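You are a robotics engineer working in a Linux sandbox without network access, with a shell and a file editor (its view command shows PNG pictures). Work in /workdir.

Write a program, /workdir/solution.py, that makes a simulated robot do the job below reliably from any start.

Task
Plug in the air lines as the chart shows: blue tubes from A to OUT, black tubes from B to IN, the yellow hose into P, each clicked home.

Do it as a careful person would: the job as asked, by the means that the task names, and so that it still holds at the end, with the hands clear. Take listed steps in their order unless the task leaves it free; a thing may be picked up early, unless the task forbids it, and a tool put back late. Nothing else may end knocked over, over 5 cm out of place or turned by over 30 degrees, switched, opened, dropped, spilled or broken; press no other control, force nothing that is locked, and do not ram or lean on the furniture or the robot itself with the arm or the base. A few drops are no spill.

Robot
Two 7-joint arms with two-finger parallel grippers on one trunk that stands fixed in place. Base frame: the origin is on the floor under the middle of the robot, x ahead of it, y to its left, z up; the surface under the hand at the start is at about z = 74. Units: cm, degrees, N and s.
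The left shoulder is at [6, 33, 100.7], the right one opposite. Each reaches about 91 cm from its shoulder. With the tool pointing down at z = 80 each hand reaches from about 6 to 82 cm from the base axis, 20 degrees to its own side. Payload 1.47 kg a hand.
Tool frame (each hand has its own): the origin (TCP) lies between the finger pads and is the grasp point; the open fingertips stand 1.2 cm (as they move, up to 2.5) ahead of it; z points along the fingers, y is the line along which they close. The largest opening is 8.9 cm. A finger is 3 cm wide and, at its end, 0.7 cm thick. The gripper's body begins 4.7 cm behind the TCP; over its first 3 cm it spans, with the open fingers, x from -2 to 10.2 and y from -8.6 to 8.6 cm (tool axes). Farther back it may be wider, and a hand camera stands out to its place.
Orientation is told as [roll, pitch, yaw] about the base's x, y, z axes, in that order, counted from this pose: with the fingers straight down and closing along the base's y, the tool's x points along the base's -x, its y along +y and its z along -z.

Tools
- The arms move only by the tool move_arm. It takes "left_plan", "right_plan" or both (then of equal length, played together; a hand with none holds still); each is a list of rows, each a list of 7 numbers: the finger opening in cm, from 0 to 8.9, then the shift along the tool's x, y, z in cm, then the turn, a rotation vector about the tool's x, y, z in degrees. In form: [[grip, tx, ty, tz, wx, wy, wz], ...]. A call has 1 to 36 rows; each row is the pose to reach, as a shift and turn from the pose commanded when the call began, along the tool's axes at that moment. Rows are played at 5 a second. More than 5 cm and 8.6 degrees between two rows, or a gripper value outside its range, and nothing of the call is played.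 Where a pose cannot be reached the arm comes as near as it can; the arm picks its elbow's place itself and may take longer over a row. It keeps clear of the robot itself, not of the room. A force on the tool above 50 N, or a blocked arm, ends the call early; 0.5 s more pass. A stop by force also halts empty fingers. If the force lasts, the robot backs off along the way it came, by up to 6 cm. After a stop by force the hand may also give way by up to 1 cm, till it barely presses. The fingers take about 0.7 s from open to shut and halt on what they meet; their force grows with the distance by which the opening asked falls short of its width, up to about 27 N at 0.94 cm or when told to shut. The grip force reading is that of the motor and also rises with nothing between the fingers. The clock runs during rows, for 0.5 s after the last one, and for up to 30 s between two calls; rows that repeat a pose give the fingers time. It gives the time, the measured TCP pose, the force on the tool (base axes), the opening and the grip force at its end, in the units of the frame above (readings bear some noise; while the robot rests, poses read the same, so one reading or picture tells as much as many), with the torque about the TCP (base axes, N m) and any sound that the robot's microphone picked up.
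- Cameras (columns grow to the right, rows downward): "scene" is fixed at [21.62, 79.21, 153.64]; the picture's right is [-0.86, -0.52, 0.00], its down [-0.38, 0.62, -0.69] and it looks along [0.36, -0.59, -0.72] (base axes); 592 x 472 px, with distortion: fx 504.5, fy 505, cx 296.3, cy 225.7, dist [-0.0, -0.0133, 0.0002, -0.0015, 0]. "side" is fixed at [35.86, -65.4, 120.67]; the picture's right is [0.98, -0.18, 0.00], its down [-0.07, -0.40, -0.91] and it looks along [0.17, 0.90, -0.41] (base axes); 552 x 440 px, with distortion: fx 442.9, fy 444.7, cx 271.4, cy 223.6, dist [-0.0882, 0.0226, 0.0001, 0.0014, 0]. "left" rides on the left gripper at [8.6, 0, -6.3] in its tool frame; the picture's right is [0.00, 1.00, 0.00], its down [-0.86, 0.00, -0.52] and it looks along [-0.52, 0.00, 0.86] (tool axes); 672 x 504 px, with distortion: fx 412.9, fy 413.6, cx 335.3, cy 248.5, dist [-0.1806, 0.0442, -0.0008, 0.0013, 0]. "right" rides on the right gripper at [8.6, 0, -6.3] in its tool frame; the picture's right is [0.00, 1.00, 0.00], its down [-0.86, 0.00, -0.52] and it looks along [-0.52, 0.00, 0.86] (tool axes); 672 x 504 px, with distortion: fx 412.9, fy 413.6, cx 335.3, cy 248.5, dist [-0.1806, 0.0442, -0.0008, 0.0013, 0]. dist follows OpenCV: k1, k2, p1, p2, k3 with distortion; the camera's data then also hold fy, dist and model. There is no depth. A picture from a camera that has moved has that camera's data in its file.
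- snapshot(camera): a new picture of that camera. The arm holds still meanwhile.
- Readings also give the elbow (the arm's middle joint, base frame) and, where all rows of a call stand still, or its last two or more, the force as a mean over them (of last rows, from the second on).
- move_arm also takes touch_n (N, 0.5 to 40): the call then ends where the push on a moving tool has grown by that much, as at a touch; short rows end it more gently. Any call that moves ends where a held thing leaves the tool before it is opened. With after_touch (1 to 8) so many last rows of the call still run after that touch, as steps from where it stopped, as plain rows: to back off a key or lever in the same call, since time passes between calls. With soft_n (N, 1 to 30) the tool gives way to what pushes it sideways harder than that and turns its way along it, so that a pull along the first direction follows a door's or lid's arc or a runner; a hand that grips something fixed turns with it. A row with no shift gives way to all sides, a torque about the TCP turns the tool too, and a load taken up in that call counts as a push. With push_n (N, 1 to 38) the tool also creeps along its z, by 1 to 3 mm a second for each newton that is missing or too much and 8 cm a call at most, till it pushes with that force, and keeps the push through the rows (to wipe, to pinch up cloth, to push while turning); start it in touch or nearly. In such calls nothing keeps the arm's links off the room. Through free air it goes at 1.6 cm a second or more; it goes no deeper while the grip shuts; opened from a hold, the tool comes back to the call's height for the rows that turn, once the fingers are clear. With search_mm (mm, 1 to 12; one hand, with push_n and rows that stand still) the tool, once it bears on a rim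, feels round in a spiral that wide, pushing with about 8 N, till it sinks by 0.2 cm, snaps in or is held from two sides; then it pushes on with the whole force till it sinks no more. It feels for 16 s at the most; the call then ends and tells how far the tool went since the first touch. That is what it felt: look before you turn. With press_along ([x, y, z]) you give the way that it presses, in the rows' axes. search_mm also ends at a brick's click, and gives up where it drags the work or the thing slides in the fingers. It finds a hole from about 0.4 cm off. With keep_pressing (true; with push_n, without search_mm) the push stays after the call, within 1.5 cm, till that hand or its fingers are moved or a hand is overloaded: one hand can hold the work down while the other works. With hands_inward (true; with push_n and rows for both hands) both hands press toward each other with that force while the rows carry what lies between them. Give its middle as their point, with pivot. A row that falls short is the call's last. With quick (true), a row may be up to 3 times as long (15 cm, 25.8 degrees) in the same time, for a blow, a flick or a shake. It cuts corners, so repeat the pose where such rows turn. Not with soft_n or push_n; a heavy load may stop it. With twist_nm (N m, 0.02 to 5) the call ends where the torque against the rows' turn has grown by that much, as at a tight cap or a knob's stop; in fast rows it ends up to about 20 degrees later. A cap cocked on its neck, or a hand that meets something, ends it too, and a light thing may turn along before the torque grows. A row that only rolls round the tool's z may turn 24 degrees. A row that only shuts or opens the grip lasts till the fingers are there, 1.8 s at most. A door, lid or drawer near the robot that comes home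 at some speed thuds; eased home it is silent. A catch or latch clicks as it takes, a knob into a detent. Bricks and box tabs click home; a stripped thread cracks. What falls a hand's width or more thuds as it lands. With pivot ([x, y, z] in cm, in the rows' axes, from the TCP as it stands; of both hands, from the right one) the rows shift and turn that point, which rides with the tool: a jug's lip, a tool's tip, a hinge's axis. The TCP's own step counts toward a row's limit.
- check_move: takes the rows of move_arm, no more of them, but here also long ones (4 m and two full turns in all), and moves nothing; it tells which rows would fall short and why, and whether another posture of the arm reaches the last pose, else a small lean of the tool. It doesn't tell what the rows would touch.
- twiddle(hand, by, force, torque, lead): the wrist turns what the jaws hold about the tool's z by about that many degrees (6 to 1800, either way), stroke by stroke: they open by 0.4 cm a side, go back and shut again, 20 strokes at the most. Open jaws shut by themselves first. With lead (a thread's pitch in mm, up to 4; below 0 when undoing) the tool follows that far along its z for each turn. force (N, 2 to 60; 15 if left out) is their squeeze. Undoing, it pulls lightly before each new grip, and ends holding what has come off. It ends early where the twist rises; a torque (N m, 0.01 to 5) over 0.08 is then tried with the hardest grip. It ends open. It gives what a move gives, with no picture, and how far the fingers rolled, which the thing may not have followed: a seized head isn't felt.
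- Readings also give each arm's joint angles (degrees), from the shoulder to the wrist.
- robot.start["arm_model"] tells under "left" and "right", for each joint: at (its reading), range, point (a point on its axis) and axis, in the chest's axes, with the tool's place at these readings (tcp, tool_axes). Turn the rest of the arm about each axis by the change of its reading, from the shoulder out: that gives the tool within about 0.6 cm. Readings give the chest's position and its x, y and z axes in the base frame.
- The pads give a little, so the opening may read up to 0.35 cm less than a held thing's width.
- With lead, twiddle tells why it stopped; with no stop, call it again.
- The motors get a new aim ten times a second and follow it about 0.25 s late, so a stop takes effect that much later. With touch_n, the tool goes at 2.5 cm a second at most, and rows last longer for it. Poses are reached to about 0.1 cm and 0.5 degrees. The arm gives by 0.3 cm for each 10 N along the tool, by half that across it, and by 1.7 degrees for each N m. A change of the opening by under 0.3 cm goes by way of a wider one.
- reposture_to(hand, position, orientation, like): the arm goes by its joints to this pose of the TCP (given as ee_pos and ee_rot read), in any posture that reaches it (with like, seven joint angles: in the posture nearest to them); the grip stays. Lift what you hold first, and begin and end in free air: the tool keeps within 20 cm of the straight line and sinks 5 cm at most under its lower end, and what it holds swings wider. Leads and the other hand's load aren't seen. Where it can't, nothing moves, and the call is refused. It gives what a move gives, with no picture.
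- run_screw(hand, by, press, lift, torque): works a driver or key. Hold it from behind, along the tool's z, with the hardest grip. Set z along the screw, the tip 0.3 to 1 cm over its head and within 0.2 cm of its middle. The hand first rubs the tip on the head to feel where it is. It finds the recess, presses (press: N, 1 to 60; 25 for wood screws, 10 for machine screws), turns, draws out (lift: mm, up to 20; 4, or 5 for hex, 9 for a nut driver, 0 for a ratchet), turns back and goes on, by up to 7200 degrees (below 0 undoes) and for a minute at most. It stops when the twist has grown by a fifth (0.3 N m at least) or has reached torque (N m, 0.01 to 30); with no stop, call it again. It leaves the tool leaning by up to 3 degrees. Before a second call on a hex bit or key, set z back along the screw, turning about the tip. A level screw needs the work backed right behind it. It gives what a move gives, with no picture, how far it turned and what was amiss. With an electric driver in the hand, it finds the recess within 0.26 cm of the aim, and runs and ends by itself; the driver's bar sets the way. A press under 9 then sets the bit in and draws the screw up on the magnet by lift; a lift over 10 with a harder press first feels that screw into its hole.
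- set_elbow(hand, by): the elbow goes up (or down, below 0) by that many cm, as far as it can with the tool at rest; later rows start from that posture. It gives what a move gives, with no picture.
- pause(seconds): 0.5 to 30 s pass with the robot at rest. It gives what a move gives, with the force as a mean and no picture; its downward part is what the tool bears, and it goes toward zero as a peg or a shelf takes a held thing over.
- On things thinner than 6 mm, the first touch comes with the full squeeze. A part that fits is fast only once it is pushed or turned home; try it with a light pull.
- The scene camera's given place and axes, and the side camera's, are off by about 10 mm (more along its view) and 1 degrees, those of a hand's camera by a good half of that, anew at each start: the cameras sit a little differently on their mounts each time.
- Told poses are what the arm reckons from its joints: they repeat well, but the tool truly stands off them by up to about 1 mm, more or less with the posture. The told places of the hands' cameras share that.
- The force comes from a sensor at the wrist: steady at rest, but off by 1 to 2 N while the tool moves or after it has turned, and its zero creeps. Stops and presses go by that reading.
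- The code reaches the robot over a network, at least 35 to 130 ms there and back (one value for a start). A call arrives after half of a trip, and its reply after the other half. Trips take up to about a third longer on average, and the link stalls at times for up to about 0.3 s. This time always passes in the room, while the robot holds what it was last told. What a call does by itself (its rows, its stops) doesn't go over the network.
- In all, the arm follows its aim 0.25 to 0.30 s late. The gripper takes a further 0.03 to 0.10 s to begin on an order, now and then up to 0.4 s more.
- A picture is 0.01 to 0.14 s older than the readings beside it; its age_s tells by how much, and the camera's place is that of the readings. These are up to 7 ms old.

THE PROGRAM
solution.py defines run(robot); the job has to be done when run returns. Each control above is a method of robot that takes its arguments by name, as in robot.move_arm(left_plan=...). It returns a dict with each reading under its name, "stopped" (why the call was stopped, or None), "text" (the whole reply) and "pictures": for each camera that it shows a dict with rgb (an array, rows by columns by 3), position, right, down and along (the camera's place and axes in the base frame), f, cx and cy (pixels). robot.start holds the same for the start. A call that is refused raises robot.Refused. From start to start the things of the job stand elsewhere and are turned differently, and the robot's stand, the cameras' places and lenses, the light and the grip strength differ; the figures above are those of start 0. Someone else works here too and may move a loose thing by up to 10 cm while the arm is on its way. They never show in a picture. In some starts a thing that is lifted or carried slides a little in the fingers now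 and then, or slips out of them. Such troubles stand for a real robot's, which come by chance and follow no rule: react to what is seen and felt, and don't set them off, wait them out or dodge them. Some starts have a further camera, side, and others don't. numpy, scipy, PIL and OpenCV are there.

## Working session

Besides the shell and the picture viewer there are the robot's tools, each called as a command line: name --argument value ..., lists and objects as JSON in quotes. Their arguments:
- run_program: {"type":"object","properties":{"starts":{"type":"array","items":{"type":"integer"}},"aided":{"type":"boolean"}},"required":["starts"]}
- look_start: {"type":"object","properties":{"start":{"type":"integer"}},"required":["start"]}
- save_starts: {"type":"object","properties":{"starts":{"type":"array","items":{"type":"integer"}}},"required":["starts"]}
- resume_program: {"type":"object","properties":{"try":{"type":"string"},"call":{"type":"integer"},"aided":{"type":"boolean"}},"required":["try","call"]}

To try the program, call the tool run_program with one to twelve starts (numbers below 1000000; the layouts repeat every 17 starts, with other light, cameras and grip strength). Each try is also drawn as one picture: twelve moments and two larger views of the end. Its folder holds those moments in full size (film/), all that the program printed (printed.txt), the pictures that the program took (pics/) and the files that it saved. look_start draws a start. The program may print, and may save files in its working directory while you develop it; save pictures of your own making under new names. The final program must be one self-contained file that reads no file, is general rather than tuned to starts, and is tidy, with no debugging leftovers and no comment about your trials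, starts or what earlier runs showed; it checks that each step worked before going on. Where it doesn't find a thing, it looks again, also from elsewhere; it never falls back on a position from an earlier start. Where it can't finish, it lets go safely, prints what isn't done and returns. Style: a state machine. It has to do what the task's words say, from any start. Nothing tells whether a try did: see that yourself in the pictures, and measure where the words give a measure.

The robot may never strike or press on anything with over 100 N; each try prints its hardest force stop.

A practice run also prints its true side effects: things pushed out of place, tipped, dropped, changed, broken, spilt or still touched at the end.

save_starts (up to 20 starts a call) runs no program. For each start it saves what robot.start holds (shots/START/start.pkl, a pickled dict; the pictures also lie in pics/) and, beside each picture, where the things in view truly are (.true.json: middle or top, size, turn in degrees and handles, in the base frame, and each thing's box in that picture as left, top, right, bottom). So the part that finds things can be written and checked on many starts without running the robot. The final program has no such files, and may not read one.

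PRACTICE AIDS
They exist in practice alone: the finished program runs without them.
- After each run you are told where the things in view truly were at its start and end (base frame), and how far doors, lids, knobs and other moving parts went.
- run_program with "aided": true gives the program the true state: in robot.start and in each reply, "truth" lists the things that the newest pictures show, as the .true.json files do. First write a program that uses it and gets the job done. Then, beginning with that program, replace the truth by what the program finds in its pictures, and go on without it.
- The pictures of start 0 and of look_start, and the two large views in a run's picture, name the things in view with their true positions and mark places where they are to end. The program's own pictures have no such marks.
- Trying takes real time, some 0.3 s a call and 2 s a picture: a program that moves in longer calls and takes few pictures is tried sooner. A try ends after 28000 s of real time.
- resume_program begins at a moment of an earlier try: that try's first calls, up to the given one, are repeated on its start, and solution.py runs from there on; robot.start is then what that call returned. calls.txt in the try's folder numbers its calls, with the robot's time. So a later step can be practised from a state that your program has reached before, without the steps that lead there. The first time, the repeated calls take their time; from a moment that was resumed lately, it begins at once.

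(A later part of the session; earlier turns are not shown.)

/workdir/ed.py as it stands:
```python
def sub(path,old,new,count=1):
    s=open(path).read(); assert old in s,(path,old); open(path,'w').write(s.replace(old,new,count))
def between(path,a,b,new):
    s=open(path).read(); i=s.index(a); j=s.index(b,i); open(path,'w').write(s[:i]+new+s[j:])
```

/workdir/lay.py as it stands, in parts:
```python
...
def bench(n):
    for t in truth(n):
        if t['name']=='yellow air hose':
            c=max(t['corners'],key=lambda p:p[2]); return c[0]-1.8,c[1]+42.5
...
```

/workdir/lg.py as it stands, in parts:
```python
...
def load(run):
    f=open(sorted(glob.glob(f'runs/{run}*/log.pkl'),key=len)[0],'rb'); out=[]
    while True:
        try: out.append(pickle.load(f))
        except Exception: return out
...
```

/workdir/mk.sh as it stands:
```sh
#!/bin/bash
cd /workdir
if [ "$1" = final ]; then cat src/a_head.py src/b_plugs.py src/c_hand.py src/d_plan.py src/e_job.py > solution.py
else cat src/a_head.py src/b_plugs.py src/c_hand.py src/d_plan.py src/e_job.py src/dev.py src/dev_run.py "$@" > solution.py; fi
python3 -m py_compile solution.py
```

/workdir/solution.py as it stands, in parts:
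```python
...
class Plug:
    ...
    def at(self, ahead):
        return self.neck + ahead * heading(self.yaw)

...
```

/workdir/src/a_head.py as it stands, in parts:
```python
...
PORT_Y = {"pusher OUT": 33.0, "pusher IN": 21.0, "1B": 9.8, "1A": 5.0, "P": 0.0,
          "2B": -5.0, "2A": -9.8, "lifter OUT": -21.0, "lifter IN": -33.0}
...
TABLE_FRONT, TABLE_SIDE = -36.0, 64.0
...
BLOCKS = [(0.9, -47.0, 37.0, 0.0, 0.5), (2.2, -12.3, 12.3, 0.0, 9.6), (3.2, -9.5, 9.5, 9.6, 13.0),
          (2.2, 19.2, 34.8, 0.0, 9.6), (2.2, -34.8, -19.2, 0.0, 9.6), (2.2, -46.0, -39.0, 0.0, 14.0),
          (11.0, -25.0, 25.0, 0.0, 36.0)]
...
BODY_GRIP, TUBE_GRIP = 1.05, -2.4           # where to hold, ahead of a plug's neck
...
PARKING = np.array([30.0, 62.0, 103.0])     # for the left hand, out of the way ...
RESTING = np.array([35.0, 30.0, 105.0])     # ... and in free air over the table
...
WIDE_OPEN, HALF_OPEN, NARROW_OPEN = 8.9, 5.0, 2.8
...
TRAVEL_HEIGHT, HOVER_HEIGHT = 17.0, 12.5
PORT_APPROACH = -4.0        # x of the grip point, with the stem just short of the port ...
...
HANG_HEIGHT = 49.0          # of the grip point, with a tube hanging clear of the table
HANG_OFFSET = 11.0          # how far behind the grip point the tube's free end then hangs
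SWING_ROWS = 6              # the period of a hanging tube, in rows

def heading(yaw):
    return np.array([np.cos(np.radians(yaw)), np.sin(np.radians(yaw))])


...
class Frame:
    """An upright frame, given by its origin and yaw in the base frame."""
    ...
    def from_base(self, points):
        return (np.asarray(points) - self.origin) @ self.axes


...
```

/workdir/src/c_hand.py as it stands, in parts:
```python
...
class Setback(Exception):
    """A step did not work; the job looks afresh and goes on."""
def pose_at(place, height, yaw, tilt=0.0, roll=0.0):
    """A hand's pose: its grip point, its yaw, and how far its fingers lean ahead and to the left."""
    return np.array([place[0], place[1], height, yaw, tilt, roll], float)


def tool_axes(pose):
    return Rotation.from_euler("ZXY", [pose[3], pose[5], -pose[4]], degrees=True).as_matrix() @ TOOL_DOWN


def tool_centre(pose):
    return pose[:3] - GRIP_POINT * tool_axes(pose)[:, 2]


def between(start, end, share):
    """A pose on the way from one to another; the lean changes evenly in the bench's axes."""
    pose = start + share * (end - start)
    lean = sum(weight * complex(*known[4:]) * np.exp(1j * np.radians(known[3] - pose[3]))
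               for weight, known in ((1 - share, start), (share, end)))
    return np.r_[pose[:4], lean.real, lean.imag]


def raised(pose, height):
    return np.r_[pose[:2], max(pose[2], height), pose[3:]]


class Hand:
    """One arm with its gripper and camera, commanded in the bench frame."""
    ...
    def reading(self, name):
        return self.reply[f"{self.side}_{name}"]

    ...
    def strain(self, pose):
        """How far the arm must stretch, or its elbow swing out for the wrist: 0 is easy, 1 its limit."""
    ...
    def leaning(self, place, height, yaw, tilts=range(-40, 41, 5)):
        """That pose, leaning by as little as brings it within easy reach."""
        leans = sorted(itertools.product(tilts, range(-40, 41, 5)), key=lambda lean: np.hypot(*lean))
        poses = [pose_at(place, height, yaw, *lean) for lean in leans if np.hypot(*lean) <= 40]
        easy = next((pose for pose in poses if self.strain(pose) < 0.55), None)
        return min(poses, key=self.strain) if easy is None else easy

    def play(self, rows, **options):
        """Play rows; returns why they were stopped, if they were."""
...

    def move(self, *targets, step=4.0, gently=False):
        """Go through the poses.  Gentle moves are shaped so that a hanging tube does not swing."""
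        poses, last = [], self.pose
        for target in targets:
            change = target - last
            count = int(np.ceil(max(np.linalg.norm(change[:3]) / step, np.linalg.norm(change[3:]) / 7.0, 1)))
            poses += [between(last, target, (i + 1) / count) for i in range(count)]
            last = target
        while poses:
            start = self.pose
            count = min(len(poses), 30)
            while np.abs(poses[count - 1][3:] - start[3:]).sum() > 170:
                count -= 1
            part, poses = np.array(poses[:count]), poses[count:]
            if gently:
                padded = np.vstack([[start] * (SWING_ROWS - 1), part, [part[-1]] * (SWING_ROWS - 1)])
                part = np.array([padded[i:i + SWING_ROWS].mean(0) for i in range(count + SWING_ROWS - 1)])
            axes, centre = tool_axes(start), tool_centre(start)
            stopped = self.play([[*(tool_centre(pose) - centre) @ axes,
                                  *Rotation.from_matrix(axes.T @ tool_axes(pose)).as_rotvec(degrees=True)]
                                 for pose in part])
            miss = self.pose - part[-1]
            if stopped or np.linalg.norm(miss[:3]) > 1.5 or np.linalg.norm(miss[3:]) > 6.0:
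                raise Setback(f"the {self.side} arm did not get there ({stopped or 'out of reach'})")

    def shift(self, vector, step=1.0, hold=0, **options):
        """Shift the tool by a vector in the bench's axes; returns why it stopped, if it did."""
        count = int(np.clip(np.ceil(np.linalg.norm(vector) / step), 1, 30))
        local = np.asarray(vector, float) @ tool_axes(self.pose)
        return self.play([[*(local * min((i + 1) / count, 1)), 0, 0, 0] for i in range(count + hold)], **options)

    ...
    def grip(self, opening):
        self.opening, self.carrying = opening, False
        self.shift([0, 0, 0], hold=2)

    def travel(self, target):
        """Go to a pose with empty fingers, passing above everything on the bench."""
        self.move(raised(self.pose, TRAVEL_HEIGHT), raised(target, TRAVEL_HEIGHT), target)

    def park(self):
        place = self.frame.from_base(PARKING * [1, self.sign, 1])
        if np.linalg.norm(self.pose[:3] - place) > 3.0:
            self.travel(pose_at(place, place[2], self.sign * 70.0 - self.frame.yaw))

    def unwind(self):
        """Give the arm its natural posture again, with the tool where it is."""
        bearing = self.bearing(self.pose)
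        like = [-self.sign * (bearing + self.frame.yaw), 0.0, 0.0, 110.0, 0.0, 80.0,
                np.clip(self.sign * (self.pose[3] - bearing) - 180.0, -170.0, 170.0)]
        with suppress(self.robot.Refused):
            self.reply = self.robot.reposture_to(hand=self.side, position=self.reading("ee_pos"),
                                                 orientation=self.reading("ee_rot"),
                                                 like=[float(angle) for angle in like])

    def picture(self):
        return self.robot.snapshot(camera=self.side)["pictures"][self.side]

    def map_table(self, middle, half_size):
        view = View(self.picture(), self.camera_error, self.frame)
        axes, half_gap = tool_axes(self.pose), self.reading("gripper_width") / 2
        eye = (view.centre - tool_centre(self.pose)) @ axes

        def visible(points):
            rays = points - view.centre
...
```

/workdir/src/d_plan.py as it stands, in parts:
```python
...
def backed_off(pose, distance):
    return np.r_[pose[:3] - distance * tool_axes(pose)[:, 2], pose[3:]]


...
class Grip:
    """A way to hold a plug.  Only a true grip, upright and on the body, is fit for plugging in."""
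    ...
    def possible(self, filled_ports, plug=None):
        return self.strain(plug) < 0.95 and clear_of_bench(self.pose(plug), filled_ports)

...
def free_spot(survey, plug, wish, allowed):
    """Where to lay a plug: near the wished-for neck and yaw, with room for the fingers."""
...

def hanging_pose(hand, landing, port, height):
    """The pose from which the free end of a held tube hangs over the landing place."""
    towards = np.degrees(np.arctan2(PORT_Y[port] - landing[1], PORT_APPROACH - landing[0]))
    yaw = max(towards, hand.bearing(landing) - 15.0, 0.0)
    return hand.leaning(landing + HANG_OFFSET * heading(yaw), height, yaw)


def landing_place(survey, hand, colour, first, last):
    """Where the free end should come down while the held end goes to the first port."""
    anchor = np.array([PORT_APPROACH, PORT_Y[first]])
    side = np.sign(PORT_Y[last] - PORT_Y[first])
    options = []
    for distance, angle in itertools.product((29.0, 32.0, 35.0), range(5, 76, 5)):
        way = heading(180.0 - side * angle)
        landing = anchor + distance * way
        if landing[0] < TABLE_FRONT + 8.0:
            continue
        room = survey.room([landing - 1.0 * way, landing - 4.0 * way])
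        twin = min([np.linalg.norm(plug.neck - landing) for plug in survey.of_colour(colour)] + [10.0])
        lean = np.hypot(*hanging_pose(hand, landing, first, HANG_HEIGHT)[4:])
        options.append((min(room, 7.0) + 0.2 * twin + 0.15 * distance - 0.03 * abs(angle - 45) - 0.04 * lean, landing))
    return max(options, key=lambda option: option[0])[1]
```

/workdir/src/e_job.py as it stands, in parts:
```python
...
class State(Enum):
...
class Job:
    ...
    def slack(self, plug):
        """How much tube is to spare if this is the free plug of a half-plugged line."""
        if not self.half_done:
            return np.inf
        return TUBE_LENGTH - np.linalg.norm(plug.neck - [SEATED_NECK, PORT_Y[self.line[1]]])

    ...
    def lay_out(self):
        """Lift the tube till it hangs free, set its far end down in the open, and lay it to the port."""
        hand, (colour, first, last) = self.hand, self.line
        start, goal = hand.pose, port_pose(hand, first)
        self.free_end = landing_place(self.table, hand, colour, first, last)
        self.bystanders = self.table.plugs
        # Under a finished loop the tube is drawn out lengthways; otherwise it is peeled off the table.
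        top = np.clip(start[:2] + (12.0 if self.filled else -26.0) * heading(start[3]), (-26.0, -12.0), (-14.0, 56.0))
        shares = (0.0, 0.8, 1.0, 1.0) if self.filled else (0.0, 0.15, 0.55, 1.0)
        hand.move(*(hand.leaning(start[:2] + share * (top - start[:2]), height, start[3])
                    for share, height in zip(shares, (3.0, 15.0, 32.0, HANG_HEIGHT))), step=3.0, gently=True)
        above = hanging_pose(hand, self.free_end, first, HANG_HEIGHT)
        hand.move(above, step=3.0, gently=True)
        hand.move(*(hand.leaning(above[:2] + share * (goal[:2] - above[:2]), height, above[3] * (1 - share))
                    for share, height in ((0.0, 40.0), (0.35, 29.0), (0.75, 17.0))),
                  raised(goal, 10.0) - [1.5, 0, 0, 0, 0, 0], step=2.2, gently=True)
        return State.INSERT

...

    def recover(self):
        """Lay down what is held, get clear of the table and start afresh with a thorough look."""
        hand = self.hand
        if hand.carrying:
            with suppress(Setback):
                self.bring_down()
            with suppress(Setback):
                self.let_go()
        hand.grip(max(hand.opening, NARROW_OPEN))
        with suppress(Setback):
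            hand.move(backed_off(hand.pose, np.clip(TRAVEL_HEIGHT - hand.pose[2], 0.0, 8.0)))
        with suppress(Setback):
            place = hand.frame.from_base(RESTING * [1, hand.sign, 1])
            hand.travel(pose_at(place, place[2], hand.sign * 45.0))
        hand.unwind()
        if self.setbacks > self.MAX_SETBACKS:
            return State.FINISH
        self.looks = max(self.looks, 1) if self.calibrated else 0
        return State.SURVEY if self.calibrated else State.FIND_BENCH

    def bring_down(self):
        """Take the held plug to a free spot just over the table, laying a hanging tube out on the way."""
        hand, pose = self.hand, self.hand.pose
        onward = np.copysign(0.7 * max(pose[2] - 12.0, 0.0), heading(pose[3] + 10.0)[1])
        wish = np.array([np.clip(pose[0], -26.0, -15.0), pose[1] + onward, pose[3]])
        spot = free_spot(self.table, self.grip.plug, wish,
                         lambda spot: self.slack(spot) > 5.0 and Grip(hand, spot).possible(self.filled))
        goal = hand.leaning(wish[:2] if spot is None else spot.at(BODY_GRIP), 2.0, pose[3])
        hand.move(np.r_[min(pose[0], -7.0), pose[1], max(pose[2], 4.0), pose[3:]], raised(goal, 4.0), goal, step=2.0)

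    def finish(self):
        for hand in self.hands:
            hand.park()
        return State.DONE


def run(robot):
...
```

```bash
cd /workdir && python3 - <<'E'
from ed import *
between('src/c_hand.py','    def move(self, *targets','    def shift(self, vector','''    def move(self, *targets, step=4.0, gently=False, may_unwind=True):
        """Go through the poses.  Gentle moves are shaped so that a hanging tube does not swing."""
        poses, last = [], self.pose
        for target in targets:
            change = target - last
            count = int(np.ceil(max(np.linalg.norm(change[:3]) / step, np.linalg.norm(change[3:]) / 7.0, 1)))
            poses += [between(last, target, (i + 1) / count) for i in range(count)]
            last = target
        while poses:
            start = self.pose
            count = min(len(poses), 30)
            while np.abs(poses[count - 1][3:] - start[3:]).sum() > 170:
                count -= 1
            part, poses = np.array(poses[:count]), poses[count:]
            if gently:
                padded = np.vstack([[start] * (SWING_ROWS - 1), part, [part[-1]] * (SWING_ROWS - 1)])
                part = np.array([padded[i:i + SWING_ROWS].mean(0) for i in range(count + SWING_ROWS - 1)])
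            axes, centre = tool_axes(start), tool_centre(start)
            stopped = self.play([[*(tool_centre(pose) - centre) @ axes,
                                  *Rotation.from_matrix(axes.T @ tool_axes(pose)).as_rotvec(degrees=True)]
                                 for pose in part])
            if stopped:
                raise Setback(f"the {self.side} arm was stopped: {stopped}")
            misses = part - self.pose
            if np.linalg.norm(misses[-1, :3]) > 1.5 or np.linalg.norm(misses[-1, 3:]) > 6.0:
                if not (may_unwind and self.unwind()):
                    raise Setback(f"the {self.side} arm fell short")
                rest = part[np.linalg.norm(misses, axis=1).argmin():]
                return self.move(*rest, *poses, step=step, gently=gently, may_unwind=False)

''')
between('src/c_hand.py','    def travel(self','    def picture(self','''    def travel(self, target):
        """Go to a pose with empty fingers, passing above everything on the bench."""
        self.move(raised(self.pose, TRAVEL_HEIGHT), raised(target, TRAVEL_HEIGHT), target)
        self.unwind()

    def park(self):
        place = self.frame.from_base(PARKING * [1, self.sign, 1])
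        if np.linalg.norm(self.pose[:3] - place) > 3.0:
            self.travel(pose_at(place, place[2], self.sign * 70.0 - self.frame.yaw))

    def unwind(self):
        """Give a twisted arm its natural posture again if there is room; returns whether it did."""
        pose = self.pose
        front, right, left, _, top = np.array(BLOCKS).T
        gaps = np.maximum([front - pose[0], np.maximum(right - pose[1], pose[1] - left), pose[2] - top], 0.0)
        if abs(self.reading("joint angles")[2]) < 30.0 or min(pose[2], *np.linalg.norm(gaps, axis=0)) < 22.0:
            return False
        bearing = self.bearing(pose)
        like = np.array([-self.sign * (bearing + self.frame.yaw), 0.0, 0.0, 110.0, 0.0, 80.0,
                         np.clip(self.sign * (pose[3] - bearing) - 180.0, -170.0, 170.0)])
        try:
            self.reply = self.robot.reposture_to(hand=self.side, position=self.reading("ee_pos"),
                                                 orientation=self.reading("ee_rot"), like=like.tolist())
        except self.robot.Refused:
            return False
        return True

''')
between('src/d_plan.py','def hanging_pose','ZZZ' if 0 else 'def landing_place','''def hanging_pose(hand, landing, port):
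    """The pose from which the free end of a held tube comes down on the landing place."""
    towards = np.degrees(np.arctan2(PORT_Y[port] - landing[1], PORT_APPROACH - landing[0]))
    yaw = max(towards, hand.bearing(landing) - 15.0, 0.0)
    return hand.leaning(landing + [LANDING_SKID, 0.0] + HANG_OFFSET * heading(yaw), HANG_HEIGHT, yaw)


''')
sub('src/d_plan.py','range(5, 76, 5)):','range(45, 76, 5)):')
sub('src/d_plan.py','''        if landing[0] < TABLE_FRONT + 8.0:
            continue
''','''        inside = landing[0] - TABLE_FRONT
        if inside < 9.0:
            continue
''')
sub('src/d_plan.py','''        lean = np.hypot(*hanging_pose(hand, landing, first, HANG_HEIGHT)[4:])
        options.append((min(room, 7.0) + 0.2 * twin + 0.15 * distance - 0.03 * abs(angle - 45) - 0.04 * lean, landing))
''','''        lean = np.hypot(*hanging_pose(hand, landing, first)[4:])
        options.append((min(room, 7.0) + 0.2 * twin + 0.15 * distance + 0.3 * min(inside, 14.0)
                        - 0.03 * angle - 0.04 * lean, landing))
''')
sub('src/a_head.py','''SWING_ROWS''','''LANDING_SKID = 2.0          # how far it skids toward the robot as it is set down
SWING_ROWS''')
sub('src/e_job.py','hanging_pose(hand, self.free_end, first, HANG_HEIGHT)','hanging_pose(hand, self.free_end, first)')
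sub('src/e_job.py','(-26.0, -12.0), (-14.0, 56.0))','(-22.0, -12.0), (-14.0, 56.0))')
between('src/e_job.py','    def recover(self):','    def finish(self):','''    def recover(self):
        """Lay down what is held, get clear of the table and start afresh with a thorough look."""
        hand = self.hand
        for step in (self.lay_aside, self.bring_down, self.let_go):
            if hand.carrying:
                with suppress(Setback):
                    step()
        hand.grip(max(hand.opening, NARROW_OPEN))
        with suppress(Setback):
            hand.move(backed_off(hand.pose, np.clip(TRAVEL_HEIGHT - hand.pose[2], 0.0, 8.0)))
        with suppress(Setback):
            place = hand.frame.from_base(RESTING * [1, hand.sign, 1])
            hand.travel(pose_at(place, place[2], hand.sign * 45.0))
        if self.setbacks > self.MAX_SETBACKS:
            return State.FINISH
        self.looks = max(self.looks, 1) if self.calibrated else 0
        return State.SURVEY if self.calibrated else State.FIND_BENCH

    def lay_aside(self):
        """Lay a hanging tube out along the table again."""
        hand, pose = self.hand, self.hand.pose
        if pose[2] > TRAVEL_HEIGHT:
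            path = ((15.0, HANG_HEIGHT), (15.0, 40.0), (26.0, 29.0), (38.0, 17.0), (46.0, 6.0))
            hand.move(hand.leaning(pose[:2], HANG_HEIGHT, pose[3]),
                      *(hand.leaning((-23.0, y), height, 90.0) for y, height in path), step=2.2, gently=True)

    def bring_down(self):
        """Take the held plug to a free spot just over the table."""
        hand, pose = self.hand, self.hand.pose
        wish = np.array([np.clip(pose[0], -24.0, -15.0), pose[1], pose[3]])
        spot = free_spot(self.table, self.grip.plug, wish,
                         lambda spot: self.slack(spot) > 5.0 and Grip(hand, spot).possible(self.filled))
        goal = hand.leaning(wish[:2] if spot is None else spot.at(BODY_GRIP), 2.0, pose[3])
        hand.move(np.r_[min(pose[0], -7.0), pose[1], max(pose[2], 4.0), pose[3:]], raised(goal, 4.0), goal, step=2.0)

''')
E
./mk.sh && python3 - <<'E'
import solution as s,pickle,numpy as np
S=pickle.load(open('/workdir/shots/0/start.pkl','rb'))
class Rb: start=S
for X0,Y0 in ((55,25),(60,25),(60,10),(65,15),(65,5),(55,15)):
    H=s.Hand(Rb,'left'); H.frame=s.Frame((X0,Y0,74))
    print(X0,Y0,[(p[4:].astype(int).tolist(),round(H.strain(p),1)) for y,h in ((15,49),(15,40),(26,29),(38,17),(46,6)) for p in [H.leaning((-23,y),h,90)]])
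    for first,last in (('2A','lifter OUT'),('1A','pusher OUT'),('2B','lifter IN'),('1B','pusher IN')):
        side=np.sign(s.PORT_Y[last]-s.PORT_Y[first]); out=[]
        for d,a in ((29,45),(32,50),(35,55),(35,60),(35,70),(29,75)):
            L=np.array([-4,s.PORT_Y[first]])+d*s.heading(180-side*a); p=s.hanging_pose(H,L,first)
            out.append(f"{L.round().astype(int)} {p[3]:.0f} {p[4:].astype(int)} {H.strain(p):.1f}")
        print('   ',first,' | '.join(out))
E
```

```text
55 25 [([0, 0], 0.0), ([0, 0], 0.0), ([0, 0], 0.0), ([0, 0], 0.0), ([0, 0], 0.0)]
    2A [-25 -30] 45 [ 0 -5] 0.2 | [-25 -34] 50 [ 0 -5] 0.5 | [-24 -38] 55 [  0 -10] 0.4 | [-22 -40] 60 [ -5 -10] 0.5 | [-16 -43] 70 [-10 -15] 0.4 | [-12 -38] 75 [ -5 -15] 0.5
    1A [-25  26] 21 [ 10 -35] 0.5 | [-25  30] 26 [  0 -40] 0.5 | [-24  34] 31 [ 25 -30] 0.6 | [-21  35] 30 [ 25 -30] 0.6 | [-16  38] 27 [ 30 -25] 0.7 | [-12  33] 19 [ 30 -25] 0.7
    2B [-25 -26] 45 [0 0] 0.3 | [-25 -30] 50 [0 0] 0.5 | [-24 -34] 55 [ 0 -5] 0.3 | [-22 -35] 60 [-5 -5] 0.5 | [-16 -38] 70 [-10 -10] 0.4 | [-12 -33] 75 [ -5 -10] 0.5
    1B [-25  30] 27 [ 15 -35] 0.6 | [-25  34] 32 [ 25 -30] 0.6 | [-24  38] 36 [ 25 -30] 0.6 | [-21  40] 34 [ 25 -30] 0.7 | [-16  43] 31 [ 30 -25] 0.8 | [-12  38] 23 [ 30 -25] 0.8
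60 25 [([0, 0], 0.0), ([0, 0], 0.0), ([0, 0], 0.0), ([0, 0], 0.0), ([0, 0], 0.0)]
    2A [-25 -30] 45 [  0 -10] 0.3 | [-25 -34] 50 [  0 -10] 0.5 | [-24 -38] 55 [  0 -15] 0.4 | [-22 -40] 60 [-10 -15] 0.4 | [-16 -43] 70 [-10 -20] 0.5 | [-12 -38] 75 [-10 -20] 0.4
    1A [-25  26] 16 [ 15 -35] 0.6 | [-25  30] 21 [ 25 -30] 0.6 | [-24  34] 26 [ 25 -30] 0.6 | [-21  35] 25 [ 25 -30] 0.7 | [-16  38] 23 [ 30 -25] 0.8 | [-12  33] 15 [ 30 -25] 0.9
    2B [-25 -26] 45 [ 0 -5] 0.4 | [-25 -30] 50 [ 5 -5] 0.5 | [-24 -34] 55 [  0 -10] 0.4 | [-22 -35] 60 [-10 -10] 0.5 | [-16 -38] 70 [-10 -15] 0.5 | [-12 -33] 75 [-10 -15] 0.5
    1B [-25  30] 22 [ 25 -30] 0.6 | [-25  34] 27 [ 25 -30] 0.6 | [-24  38] 31 [ 25 -30] 0.7 | [-21  40] 30 [ 30 -25] 0.7 | [-16  43] 27 [ 35 -15] 1.0 | [-12  38] 20 [ 35 -15] 1.0
60 10 [([0, 0], 0.0), ([0, 0], 0.0), ([0, 0], 0.0), ([0, 0], 0.0), ([0, 0], 0.0)]
    2A [-25 -30] 45 [  0 -25] 0.3 | [-25 -34] 50 [-10 -25] 0.5 | [-24 -38] 55 [ -5 -30] 0.5 | [-22 -40] 60 [-15 -30] 0.5 | [-16 -43] 70 [-25 -30] 0.7 | [-12 -38] 75 [-15 -35] 0.4
    1A [-25  26] 0 [  5 -15] 0.5 | [-25  30] 0 [ 15 -30] 0.5 | [-24  34] 5 [  0 -40] 0.6 | [-21  35] 6 [ 25 -30] 0.6 | [-16  38] 6 [ 25 -30] 0.7 | [-12  33] 0 [ 30 -25] 0.7
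    2B [-25 -26] 45 [  0 -20] 0.3 | [-25 -30] 50 [ -5 -20] 0.5 | [-24 -34] 55 [  0 -25] 0.5 | [-22 -35] 60 [-15 -25] 0.4 | [-16 -38] 70 [-15 -30] 0.5 | [-12 -33] 75 [-10 -30] 0.5
    1B [-25  30] 0 [ 15 -35] 0.5 | [-25  34] 6 [  0 -40] 0.6 | [-24  38] 12 [ 15 -35] 0.6 | [-21  40] 13 [ 25 -30] 0.6 | [-16  43] 12 [ 25 -30] 0.7 | [-12  38] 4 [ 30 -25] 0.8
65 15 [([0, 0], 0.0), ([0, 0], 0.0), ([0, 0], 0.0), ([0, 0], 0.0), ([0, 0], 0.0)]
    2A [-25 -30] 45 [  0 -25] 0.3 | [-25 -34] 50 [ -5 -25] 0.5 | [-24 -38] 55 [  0 -30] 0.5 | [-22 -40] 60 [-15 -30] 0.5 | [-16 -43] 70 [-15 -35] 0.6 | [-12 -38] 75 [-15 -35] 0.4
    1A [-25  26] 0 [ 25 -30] 0.6 | [-25  30] 3 [ 25 -30] 0.6 | [-24  34] 9 [ 25 -30] 0.6 | [-21  35] 10 [ 25 -30] 0.7 | [-16  38] 10 [ 30 -25] 0.8 | [-12  33] 3 [ 35 -15] 0.9
    2B [-25 -26] 45 [  0 -20] 0.3 | [-25 -30] 50 [ -5 -20] 0.5 | [-24 -34] 55 [  0 -25] 0.4 | [-22 -35] 60 [-10 -25] 0.5 | [-16 -38] 70 [-15 -30] 0.5 | [-12 -33] 75 [-15 -30] 0.4
    1B [-25  30] 5 [ 25 -30] 0.6 | [-25  34] 10 [ 25 -30] 0.6 | [-24  38] 15 [ 25 -30] 0.7 | [-21  40] 16 [ 30 -25] 0.7 | [-16  43] 15 [ 30 -25] 0.9 | [-12  38] 8 [ 35 -15] 1.0
65 5 [([0, 0], 0.0), ([0, 0], 0.0), ([0, 0], 0.0), ([0, 0], 0.0), ([0, 0], 0.0)]
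    2A [-25 -30] 45 [  0 -35] 0.4 | [-25 -34] 50 [-15 -35] 0.5 | [-24 -38] 55 [  0 -40] 0.9 | [-22 -40] 60 [-15 -35] 1.2 | [-16 -43] 70 [-15 -35] 1.9 | [-12 -38] 75 [-25 -30] 1.7
    1A [-25  26] 0 [5 0] 0.5 | [-25  30] 0 [ 10 -15] 0.5 | [-24  34] 0 [ 20 -30] 0.5 | [-21  35] 0 [ 25 -30] 0.6 | [-16  38] 0 [ 30 -25] 0.7 | [-12  33] 0 [ 30 -25] 0.6
    2B [-25 -26] 45 [  0 -30] 0.3 | [-25 -30] 50 [-10 -30] 0.5 | [-24 -34] 55 [ -5 -35] 0.5 | [-22 -35] 60 [  0 -40] 0.6 | [-16 -38] 70 [-15 -35] 1.3 | [-12 -33] 75 [-15 -35] 1.0
    1B [-25  30] 0 [ 15 -15] 0.5 | [-25  34] 0 [ 15 -35] 0.5 | [-24  38] 2 [ 25 -30] 0.6 | [-21  40] 3 [ 25 -30] 0.7 | [-16  43] 4 [ 30 -25] 0.8 | [-12  38] 0 [ 30 -25] 0.8
55 15 [([0, 0], 0.0), ([0, 0], 0.0), ([0, 0], 0.0), ([0, 0], 0.0), ([0, 0], 0.0)]
    2A [-25 -30] 45 [  0 -15] 0.3 | [-25 -34] 50 [ -5 -15] 0.5 | [-24 -38] 55 [ -5 -20] 0.4 | [-22 -40] 60 [-10 -20] 0.5 | [-16 -43] 70 [-15 -25] 0.4 | [-12 -38] 75 [-10 -25] 0.4
    1A [-25  26] 2 [ 10 -30] 0.5 | [-25  30] 10 [ 15 -30] 0.5 | [-24  34] 17 [  5 -35] 0.5 | [-21  35] 17 [  0 -40] 0.6 | [-16  38] 16 [ 25 -30] 0.6 | [-12  33] 7 [ 25 -30] 0.7
    2B [-25 -26] 45 [  0 -10] 0.3 | [-25 -30] 50 [ -5 -10] 0.5 | [-24 -34] 55 [  0 -15] 0.5 | [-22 -35] 60 [-10 -15] 0.5 | [-16 -38] 70 [-10 -20] 0.5 | [-12 -33] 75 [-15 -15] 0.5
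    1B [-25  30] 12 [ 15 -30] 0.5 | [-25  34] 19 [  5 -35] 0.5 | [-24  38] 24 [  0 -40] 0.5 | [-21  40] 24 [ 25 -30] 0.6 | [-16  43] 22 [ 25 -30] 0.7 | [-12  38] 13 [ 25 -30] 0.7
```

```bash
cd /workdir && python3 - <<'E'
from ed import *
sub('src/d_plan.py','''        lean = np.hypot(*hanging_pose(hand, landing, first)[4:])
        options.append((min(room, 7.0) + 0.2 * twin + 0.15 * distance + 0.3 * min(inside, 14.0)
                        - 0.03 * angle - 0.04 * lean, landing))
''','''        strain = max(hand.strain(hanging_pose(hand, landing, first)), 0.65)
        options.append((min(room, 7.0) + 0.2 * twin + 0.15 * distance + 0.3 * min(inside, 14.0)
                        - 0.04 * angle - 15.0 * strain, landing))
''')
E
./mk.sh && sed -n '/^def hanging_pose/,/^# ---/p' solution.py
```

```text
def hanging_pose(hand, landing, port):
    """The pose from which the free end of a held tube comes down on the landing place."""
    towards = np.degrees(np.arctan2(PORT_Y[port] - landing[1], PORT_APPROACH - landing[0]))
    yaw = max(towards, hand.bearing(landing) - 15.0, 0.0)
    return hand.leaning(landing + [LANDING_SKID, 0.0] + HANG_OFFSET * heading(yaw), HANG_HEIGHT, yaw)


def landing_place(survey, hand, colour, first, last):
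    """Where the free end should come down while the held end goes to the first port."""
    anchor = np.array([PORT_APPROACH, PORT_Y[first]])
    side = np.sign(PORT_Y[last] - PORT_Y[first])
    options = []
    for distance, angle in itertools.product((29.0, 32.0, 35.0), range(45, 76, 5)):
        way = heading(180.0 - side * angle)
        landing = anchor + distance * way
        inside = landing[0] - TABLE_FRONT
        if inside < 9.0:
            continue
        room = survey.room([landing - 1.0 * way, landing - 4.0 * way])
        twin = min([np.linalg.norm(plug.neck - landing) for plug in survey.of_colour(colour)] + [10.0])
        strain = max(hand.strain(hanging_pose(hand, landing, first)), 0.65)
        options.append((min(room, 7.0) + 0.2 * twin + 0.15 * distance + 0.3 * min(inside, 14.0)
                        - 0.04 * angle - 15.0 * strain, landing))
    return max(options, key=lambda option: option[0])[1]



# ---------------------------------------------------------------------------------------------
```

run_program --starts '[2,3,7,12,13,15,16,6]' --aided true

```text
start 2: the program ran to its end; ended at 581 s after 296 calls; force stops 0; side effects: none; picture: runs/023_start2/film.png
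truly, at the start (base frame, cm): blue air tube middle [32.1, 8.9, 74.4]; blue air plug middle [34.7, -13.2, 74.7], turned -173.0 degrees; blue air plug middle [29.5, 31.1, 74.7], turned 7.0 degrees; black air tube middle [54.4, 28.7, 74.4]; black air plug middle [56.7, 6.5, 74.7], turned -174.0 degrees; black air plug middle [51.7, 50.9, 74.7], turned 6.0 degrees; blue air tube middle [46.6, 11.6, 74.4]; blue air plug middle [44.9, -10.6, 74.7], turned 176.0 degrees; blue air plug middle [47.9, 34.0, 74.7], turned -4.0 degrees; black air tube middle [51.7, 20.5, 74.4]; black air plug middle [53.8, -1.8, 74.7], turned -175.0 degrees; black air plug middle [49.5, 42.7, 74.7], turned 5.0 degrees; yellow air hose middle [46.2, -25.8, 74.8]; yellow air plug middle [55.7, -15.5, 74.8], turned -88.0 degrees
truly, at the end (base frame, cm): blue air tube middle [47.6, -4.5, 76.9]; blue air plug middle [58.8, -11.0, 79.8], turned -90.0 degrees; blue air plug middle [58.8, 0.2, 79.8], turned -90.0 degrees; black air tube middle [50.0, -8.1, 78.3]; black air plug middle [58.8, -23.0, 79.8], turned -90.0 degrees; black air plug middle [58.8, 5.0, 79.8], turned -89.0 degrees; blue air tube middle [49.2, 28.7, 78.0]; blue air plug middle [58.9, 43.0, 79.8], turned -90.0 degrees; blue air plug middle [58.8, 15.0, 79.8], turned -91.0 degrees; black air tube middle [47.3, 24.6, 77.9]; black air plug middle [58.9, 31.0, 79.8], turned -90.0 degrees; black air plug middle [58.8, 19.8, 79.8], turned -89.0 degrees; yellow air hose middle [51.9, -12.0, 77.8]; yellow air plug middle [58.8, 9.9, 79.8], turned -86.0 degrees; white bottle middle [56.7, -90.5, 85.0], turned -61.0 degrees
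All air lines are plugged in.

start 3: the program ran to its end; ended at 539 s after 269 calls; force stops 0; side effects: none; picture: runs/023_start3/film.png
truly, at the start (base frame, cm): blue air tube middle [32.4, 32.5, 74.4]; blue air plug middle [35.3, 10.3, 74.7], turned -173.0 degrees; blue air plug middle [29.6, 54.7, 74.7], turned 7.0 degrees; black air tube middle [45.7, 44.4, 74.4]; black air plug middle [42.7, 22.3, 74.7], turned 173.0 degrees; black air plug middle [48.4, 66.6, 74.7], turned -7.0 degrees; blue air tube middle [47.5, 24.7, 74.4]; blue air plug middle [44.9, 2.6, 74.7], turned 173.0 degrees; blue air plug middle [49.7, 47.0, 74.7], turned -6.0 degrees; black air tube middle [56.7, 39.3, 74.4]; black air plug middle [58.4, 17.1, 74.7], turned -176.0 degrees; black air plug middle [55.0, 61.6, 74.7], turned 4.0 degrees; yellow air hose middle [44.8, -12.1, 74.8]; yellow air plug middle [51.6, 0.9, 74.8], turned -95.0 degrees
truly, at the end (base frame, cm): blue air tube middle [47.6, 10.4, 76.8]; blue air plug middle [58.8, 3.9, 79.8], turned -90.0 degrees; blue air plug middle [58.9, 15.2, 79.8], turned -90.0 degrees; black air tube middle [47.2, 41.0, 77.8]; black air plug middle [58.9, 46.0, 79.8], turned -90.0 degrees; black air plug middle [58.9, 34.8, 79.8], turned -90.0 degrees; blue air tube middle [49.2, 43.8, 78.0]; blue air plug middle [58.9, 58.0, 79.8], turned -90.0 degrees; blue air plug middle [58.8, 30.0, 79.8], turned -91.0 degrees; black air tube middle [49.8, 6.3, 78.2]; black air plug middle [58.8, -8.0, 79.8], turned -91.0 degrees; black air plug middle [58.8, 20.0, 79.8], turned -90.0 degrees; yellow air hose middle [51.8, 2.6, 77.6]; yellow air plug middle [58.8, 24.9, 79.8], turned -87.0 degrees; white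 bottle middle [56.7, -75.5, 85.0], turned -61.0 degrees; white bottle middle [56.4, -80.7, 85.0], turned -90.0 degrees
All air lines are plugged in.

start 7: the program ran to its end; ended at 519 s after 262 calls; force stops 0; side effects: none; picture: runs/023_start7/film.png
truly, at the start (base frame, cm): blue air tube middle [39.8, 28.7, 74.5]; blue air plug middle [37.3, 6.6, 74.8], turned 173.0 degrees; blue air plug middle [41.4, 51.0, 74.7], turned -3.0 degrees; black air tube middle [37.0, 15.6, 74.4]; black air plug middle [41.9, -6.3, 74.7], turned -167.0 degrees; black air plug middle [31.8, 37.3, 74.7], turned 13.0 degrees; blue air tube middle [44.4, 8.7, 74.4]; blue air plug middle [43.5, -13.6, 74.7], turned 178.0 degrees; blue air plug middle [44.8, 31.1, 74.7], turned -2.0 degrees; black air tube middle [50.2, 20.4, 74.4]; black air plug middle [53.3, -1.7, 74.7], turned -172.0 degrees; black air plug middle [47.1, 42.6, 74.7], turned 8.0 degrees; yellow air hose middle [44.0, -27.4, 74.8]; yellow air plug middle [50.3, -16.4, 74.8], turned -84.0 degrees
truly, at the end (base frame, cm): blue air tube middle [49.4, 29.5, 77.9]; blue air plug middle [58.9, 43.0, 79.8], turned -90.0 degrees; blue air plug middle [58.8, 15.0, 79.8], turned -91.0 degrees; black air tube middle [47.2, 25.9, 77.6]; black air plug middle [58.9, 31.0, 79.8], turned -91.0 degrees; black air plug middle [58.9, 19.8, 79.8], turned -90.0 degrees; blue air tube middle [47.6, -5.0, 76.9]; blue air plug middle [58.8, -11.0, 79.8], turned -90.0 degrees; blue air plug middle [58.8, 0.2, 79.8], turned -91.0 degrees; black air tube middle [50.0, -8.4, 77.2]; black air plug middle [58.8, -23.0, 79.8], turned -91.0 degrees; black air plug middle [58.8, 5.0, 79.8], turned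 -90.0 degrees; yellow air hose middle [51.9, -12.1, 77.4]; yellow air plug middle [58.8, 9.8, 79.8], turned -86.0 degrees; white bottle middle [56.7, -90.5, 85.0], turned -61.0 degrees
All air lines are plugged in.

start 12: the program ran to its end; ended at 604 s after 306 calls; force stops 0; side effects: none; picture: runs/023_start12/film.png
truly, at the start (base frame, cm): blue air tube middle [29.0, 13.2, 74.4]; blue air plug middle [33.2, -8.7, 74.7], turned -169.0 degrees; blue air plug middle [24.8, 35.2, 74.7], turned 11.0 degrees; black air tube middle [39.3, 29.3, 74.4]; black air plug middle [37.5, 7.0, 74.7], turned 176.0 degrees; black air plug middle [40.7, 51.6, 74.7], turned -4.0 degrees; blue air tube middle [47.9, 19.6, 74.4]; blue air plug middle [42.1, -1.9, 74.7], turned 167.0 degrees; blue air plug middle [52.3, 41.4, 74.7], turned -9.0 degrees; black air tube middle [46.5, 28.1, 74.5]; black air plug middle [49.9, 6.2, 74.8], turned -166.0 degrees; black air plug middle [45.9, 50.5, 74.7], turned -3.0 degrees; yellow air hose middle [41.7, -21.6, 74.8]; yellow air plug middle [52.2, -14.2, 74.8], turned -97.0 degrees
truly, at the end (base frame, cm): blue air tube middle [42.6, 0.7, 76.9]; blue air plug middle [53.8, -6.0, 79.8], turned -90.0 degrees; blue air plug middle [53.8, 5.2, 79.8], turned -91.0 degrees; black air tube middle [45.0, -3.1, 78.3]; black air plug middle [53.8, -18.0, 79.8], turned -90.0 degrees; black air plug middle [53.8, 10.0, 79.8], turned -89.0 degrees; blue air tube middle [38.9, 31.5, 76.0]; blue air plug middle [53.8, 20.1, 79.8], turned -93.0 degrees; blue air plug middle [38.8, 50.6, 74.7], turned -29.0 degrees; black air tube middle [42.3, 29.6, 77.9]; black air plug middle [53.9, 36.0, 79.8], turned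 -90.0 degrees; black air plug middle [53.8, 24.8, 79.8], turned -90.0 degrees; yellow air hose middle [46.9, -7.0, 77.8]; yellow air plug middle [53.8, 14.9, 79.8], turned -86.0 degrees; white bottle middle [51.7, -85.5, 85.0], turned -61.0 degrees; white bottle middle [51.4, -90.7, 85.0], turned -90.0 degrees
All air lines are plugged in.

start 13: the program ran to its end; ended at 560 s after 281 calls; force stops 0; side effects: none; picture: runs/023_start13/film.png
truly, at the start (base frame, cm): blue air tube middle [43.4, 21.8, 74.4]; blue air plug middle [38.9, -0.1, 74.7], turned 168.0 degrees; blue air plug middle [48.0, 43.6, 74.7], turned -12.0 degrees; black air tube middle [44.2, 2.8, 74.4]; black air plug middle [40.3, -19.3, 74.7], turned 170.0 degrees; black air plug middle [47.8, 24.8, 74.7], turned -10.0 degrees; blue air tube middle [53.4, 17.0, 74.4]; blue air plug middle [53.3, -5.3, 74.7], turned -180.0 degrees; blue air plug middle [53.1, 39.4, 74.7], turned 0.0 degrees; black air tube middle [61.2, 23.7, 74.4]; black air plug middle [59.1, 1.4, 74.7], turned 174.0 degrees; black air plug middle [63.4, 45.9, 74.7], turned -6.0 degrees; yellow air hose middle [50.6, -32.6, 74.8]; yellow air plug middle [59.6, -22.8, 74.8], turned -83.0 degrees
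truly, at the end (base frame, cm): blue air tube middle [52.6, -9.4, 76.9]; blue air plug middle [63.8, -16.0, 79.8], turned -90.0 degrees; blue air plug middle [63.8, -4.8, 79.8], turned -90.0 degrees; black air tube middle [52.2, 21.0, 77.8]; black air plug middle [63.9, 26.0, 79.8], turned -90.0 degrees; black air plug middle [63.8, 14.8, 79.8], turned -89.0 degrees; blue air tube middle [54.2, 23.7, 78.0]; blue air plug middle [63.9, 38.0, 79.8], turned -90.0 degrees; blue air plug middle [63.8, 10.0, 79.8], turned -91.0 degrees; black air tube middle [54.8, -13.3, 78.2]; black air plug middle [63.8, -28.0, 79.8], turned -91.0 degrees; black air plug middle [63.8, 0.0, 79.8], turned -90.0 degrees; yellow air hose middle [56.8, -17.0, 77.7]; yellow air plug middle [63.8, 4.8, 79.8], turned -86.0 degrees
All air lines are plugged in.

start 15: the program ran to its end; ended at 703 s after 344 calls; force stops 0; side effects: none; picture: runs/023_start15/film.png
truly, at the start (base frame, cm): blue air tube middle [42.3, 33.4, 74.4]; blue air plug middle [40.1, 11.1, 74.7], turned 176.0 degrees; blue air plug middle [44.9, 55.7, 74.7], turned -6.0 degrees; black air tube middle [47.4, 14.5, 74.4]; black air plug middle [47.8, -7.7, 74.7], turned 175.0 degrees; black air plug middle [43.7, 36.4, 74.7], turned 11.0 degrees; blue air tube middle [55.2, 29.9, 74.4]; blue air plug middle [54.7, 7.6, 74.7], turned 179.0 degrees; blue air plug middle [55.2, 52.3, 74.7], turned -1.0 degrees; black air tube middle [45.7, 16.9, 74.6]; black air plug middle [42.4, -5.1, 74.7], turned 175.0 degrees; black air plug middle [50.5, 38.7, 74.7], turned -15.0 degrees; yellow air hose middle [46.7, -22.8, 74.8]; yellow air plug middle [57.2, -15.6, 74.8], turned -92.0 degrees
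truly, at the end (base frame, cm): blue air tube middle [47.6, 0.6, 76.8]; blue air plug middle [58.8, 5.2, 79.8], turned -90.0 degrees; blue air plug middle [58.8, -6.0, 79.8], turned -90.0 degrees; black air tube middle [49.9, -3.1, 78.3]; black air plug middle [58.8, -18.0, 79.8], turned -91.0 degrees; black air plug middle [58.8, 9.9, 79.8], turned -89.0 degrees; blue air tube middle [49.2, 33.6, 78.0]; blue air plug middle [58.9, 47.9, 79.8], turned -89.0 degrees; blue air plug middle [58.8, 20.0, 79.8], turned -91.0 degrees; black air tube middle [47.3, 29.7, 77.9]; black air plug middle [58.8, 24.8, 79.8], turned -90.0 degrees; black air plug middle [58.9, 36.0, 79.8], turned -90.0 degrees; yellow air hose middle [51.9, -7.0, 77.7]; yellow air plug middle [58.8, 14.8, 79.8], turned -86.0 degrees; white bottle middle [56.7, -85.5, 85.0], turned -61.0 degrees; white bottle middle [56.4, -90.7, 85.0], turned -90.0 degrees
All air lines are plugged in.

start 16: the program ran to its end; ended at 543 s after 271 calls; force stops 0; side effects: none; picture: runs/023_start16/film.png
truly, at the start (base frame, cm): blue air tube middle [37.7, 14.8, 74.4]; blue air plug middle [38.0, -7.5, 74.7], turned -179.0 degrees; blue air plug middle [37.4, 37.2, 74.7], turned 1.0 degrees; black air tube middle [42.4, 14.3, 74.4]; black air plug middle [39.8, -7.9, 74.7], turned 172.0 degrees; black air plug middle [43.4, 36.6, 74.7], turned -1.0 degrees; blue air tube middle [45.6, 12.1, 74.4]; blue air plug middle [43.4, -10.0, 74.7], turned 175.0 degrees; blue air plug middle [47.1, 34.4, 74.7], turned -5.0 degrees; black air tube middle [55.6, 22.1, 74.4]; black air plug middle [59.1, 0.0, 74.7], turned -171.0 degrees; black air plug middle [52.1, 44.2, 74.7], turned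 9.0 degrees; yellow air hose middle [45.0, -25.0, 74.8]; yellow air plug middle [52.7, -13.0, 74.8], turned -87.0 degrees
truly, at the end (base frame, cm): blue air tube middle [49.3, 29.5, 78.0]; blue air plug middle [58.8, 43.0, 79.8], turned -90.0 degrees; blue air plug middle [58.8, 15.0, 79.8], turned -91.0 degrees; black air tube middle [47.2, 26.0, 77.7]; black air plug middle [58.9, 31.0, 79.8], turned -90.0 degrees; black air plug middle [58.9, 19.8, 79.8], turned -90.0 degrees; blue air tube middle [47.7, -5.8, 76.8]; blue air plug middle [58.8, -11.0, 79.7], turned -91.0 degrees; blue air plug middle [58.8, 0.2, 79.8], turned -90.0 degrees; black air tube middle [49.9, -8.3, 78.1]; black air plug middle [58.8, -23.0, 79.8], turned -91.0 degrees; black air plug middle [58.8, 5.0, 79.8], turned -90.0 degrees; yellow air hose middle [51.9, -12.0, 77.6]; yellow air plug middle [58.8, 9.9, 79.8], turned -86.0 degrees; white bottle middle [56.7, -90.5, 85.0], turned -61.0 degrees
All air lines are plugged in.

start 6: the program ran to its end; ended at 567 s after 270 calls; force stops 0; side effects: none; picture: runs/023_start6/film.png
truly, at the start (base frame, cm): blue air tube middle [43.6, 25.7, 74.4]; blue air plug middle [39.3, 3.7, 74.7], turned 171.0 degrees; blue air plug middle [48.9, 47.4, 74.7], turned -13.0 degrees; black air tube middle [43.9, 11.7, 74.4]; black air plug middle [39.9, -10.3, 74.7], turned 171.0 degrees; black air plug middle [46.8, 33.9, 74.7], turned -4.0 degrees; blue air tube middle [59.4, 15.5, 74.4]; blue air plug middle [64.0, -6.1, 74.7], turned -175.0 degrees; blue air plug middle [49.7, 35.3, 74.7], turned 33.0 degrees; black air tube middle [56.8, 18.2, 74.6]; black air plug middle [57.0, -4.1, 74.7], turned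 -175.0 degrees; black air plug middle [57.8, 40.5, 74.7], turned -3.0 degrees; yellow air hose middle [51.9, -24.2, 74.8]; yellow air plug middle [62.3, -13.8, 74.8], turned -91.0 degrees
truly, at the end (base frame, cm): blue air tube middle [54.4, 29.5, 78.0]; blue air plug middle [63.9, 15.0, 79.8], turned -91.0 degrees; blue air plug middle [63.9, 43.0, 79.8], turned -90.0 degrees; black air tube middle [52.2, 26.0, 77.6]; black air plug middle [63.9, 31.0, 79.8], turned -90.0 degrees; black air plug middle [63.9, 19.8, 79.8], turned -90.0 degrees; blue air tube middle [52.7, -5.8, 76.9]; blue air plug middle [63.8, -11.0, 79.8], turned -90.0 degrees; blue air plug middle [63.8, 0.2, 79.8], turned -90.0 degrees; black air tube middle [55.3, -7.8, 78.5]; black air plug middle [63.8, -23.0, 79.8], turned 90.0 degrees; black air plug middle [63.8, 5.0, 79.8], turned 90.0 degrees; yellow air hose middle [57.0, -11.9, 77.8]; yellow air plug middle [63.8, 9.9, 79.8], turned -86.0 degrees
All air lines are plugged in.
```

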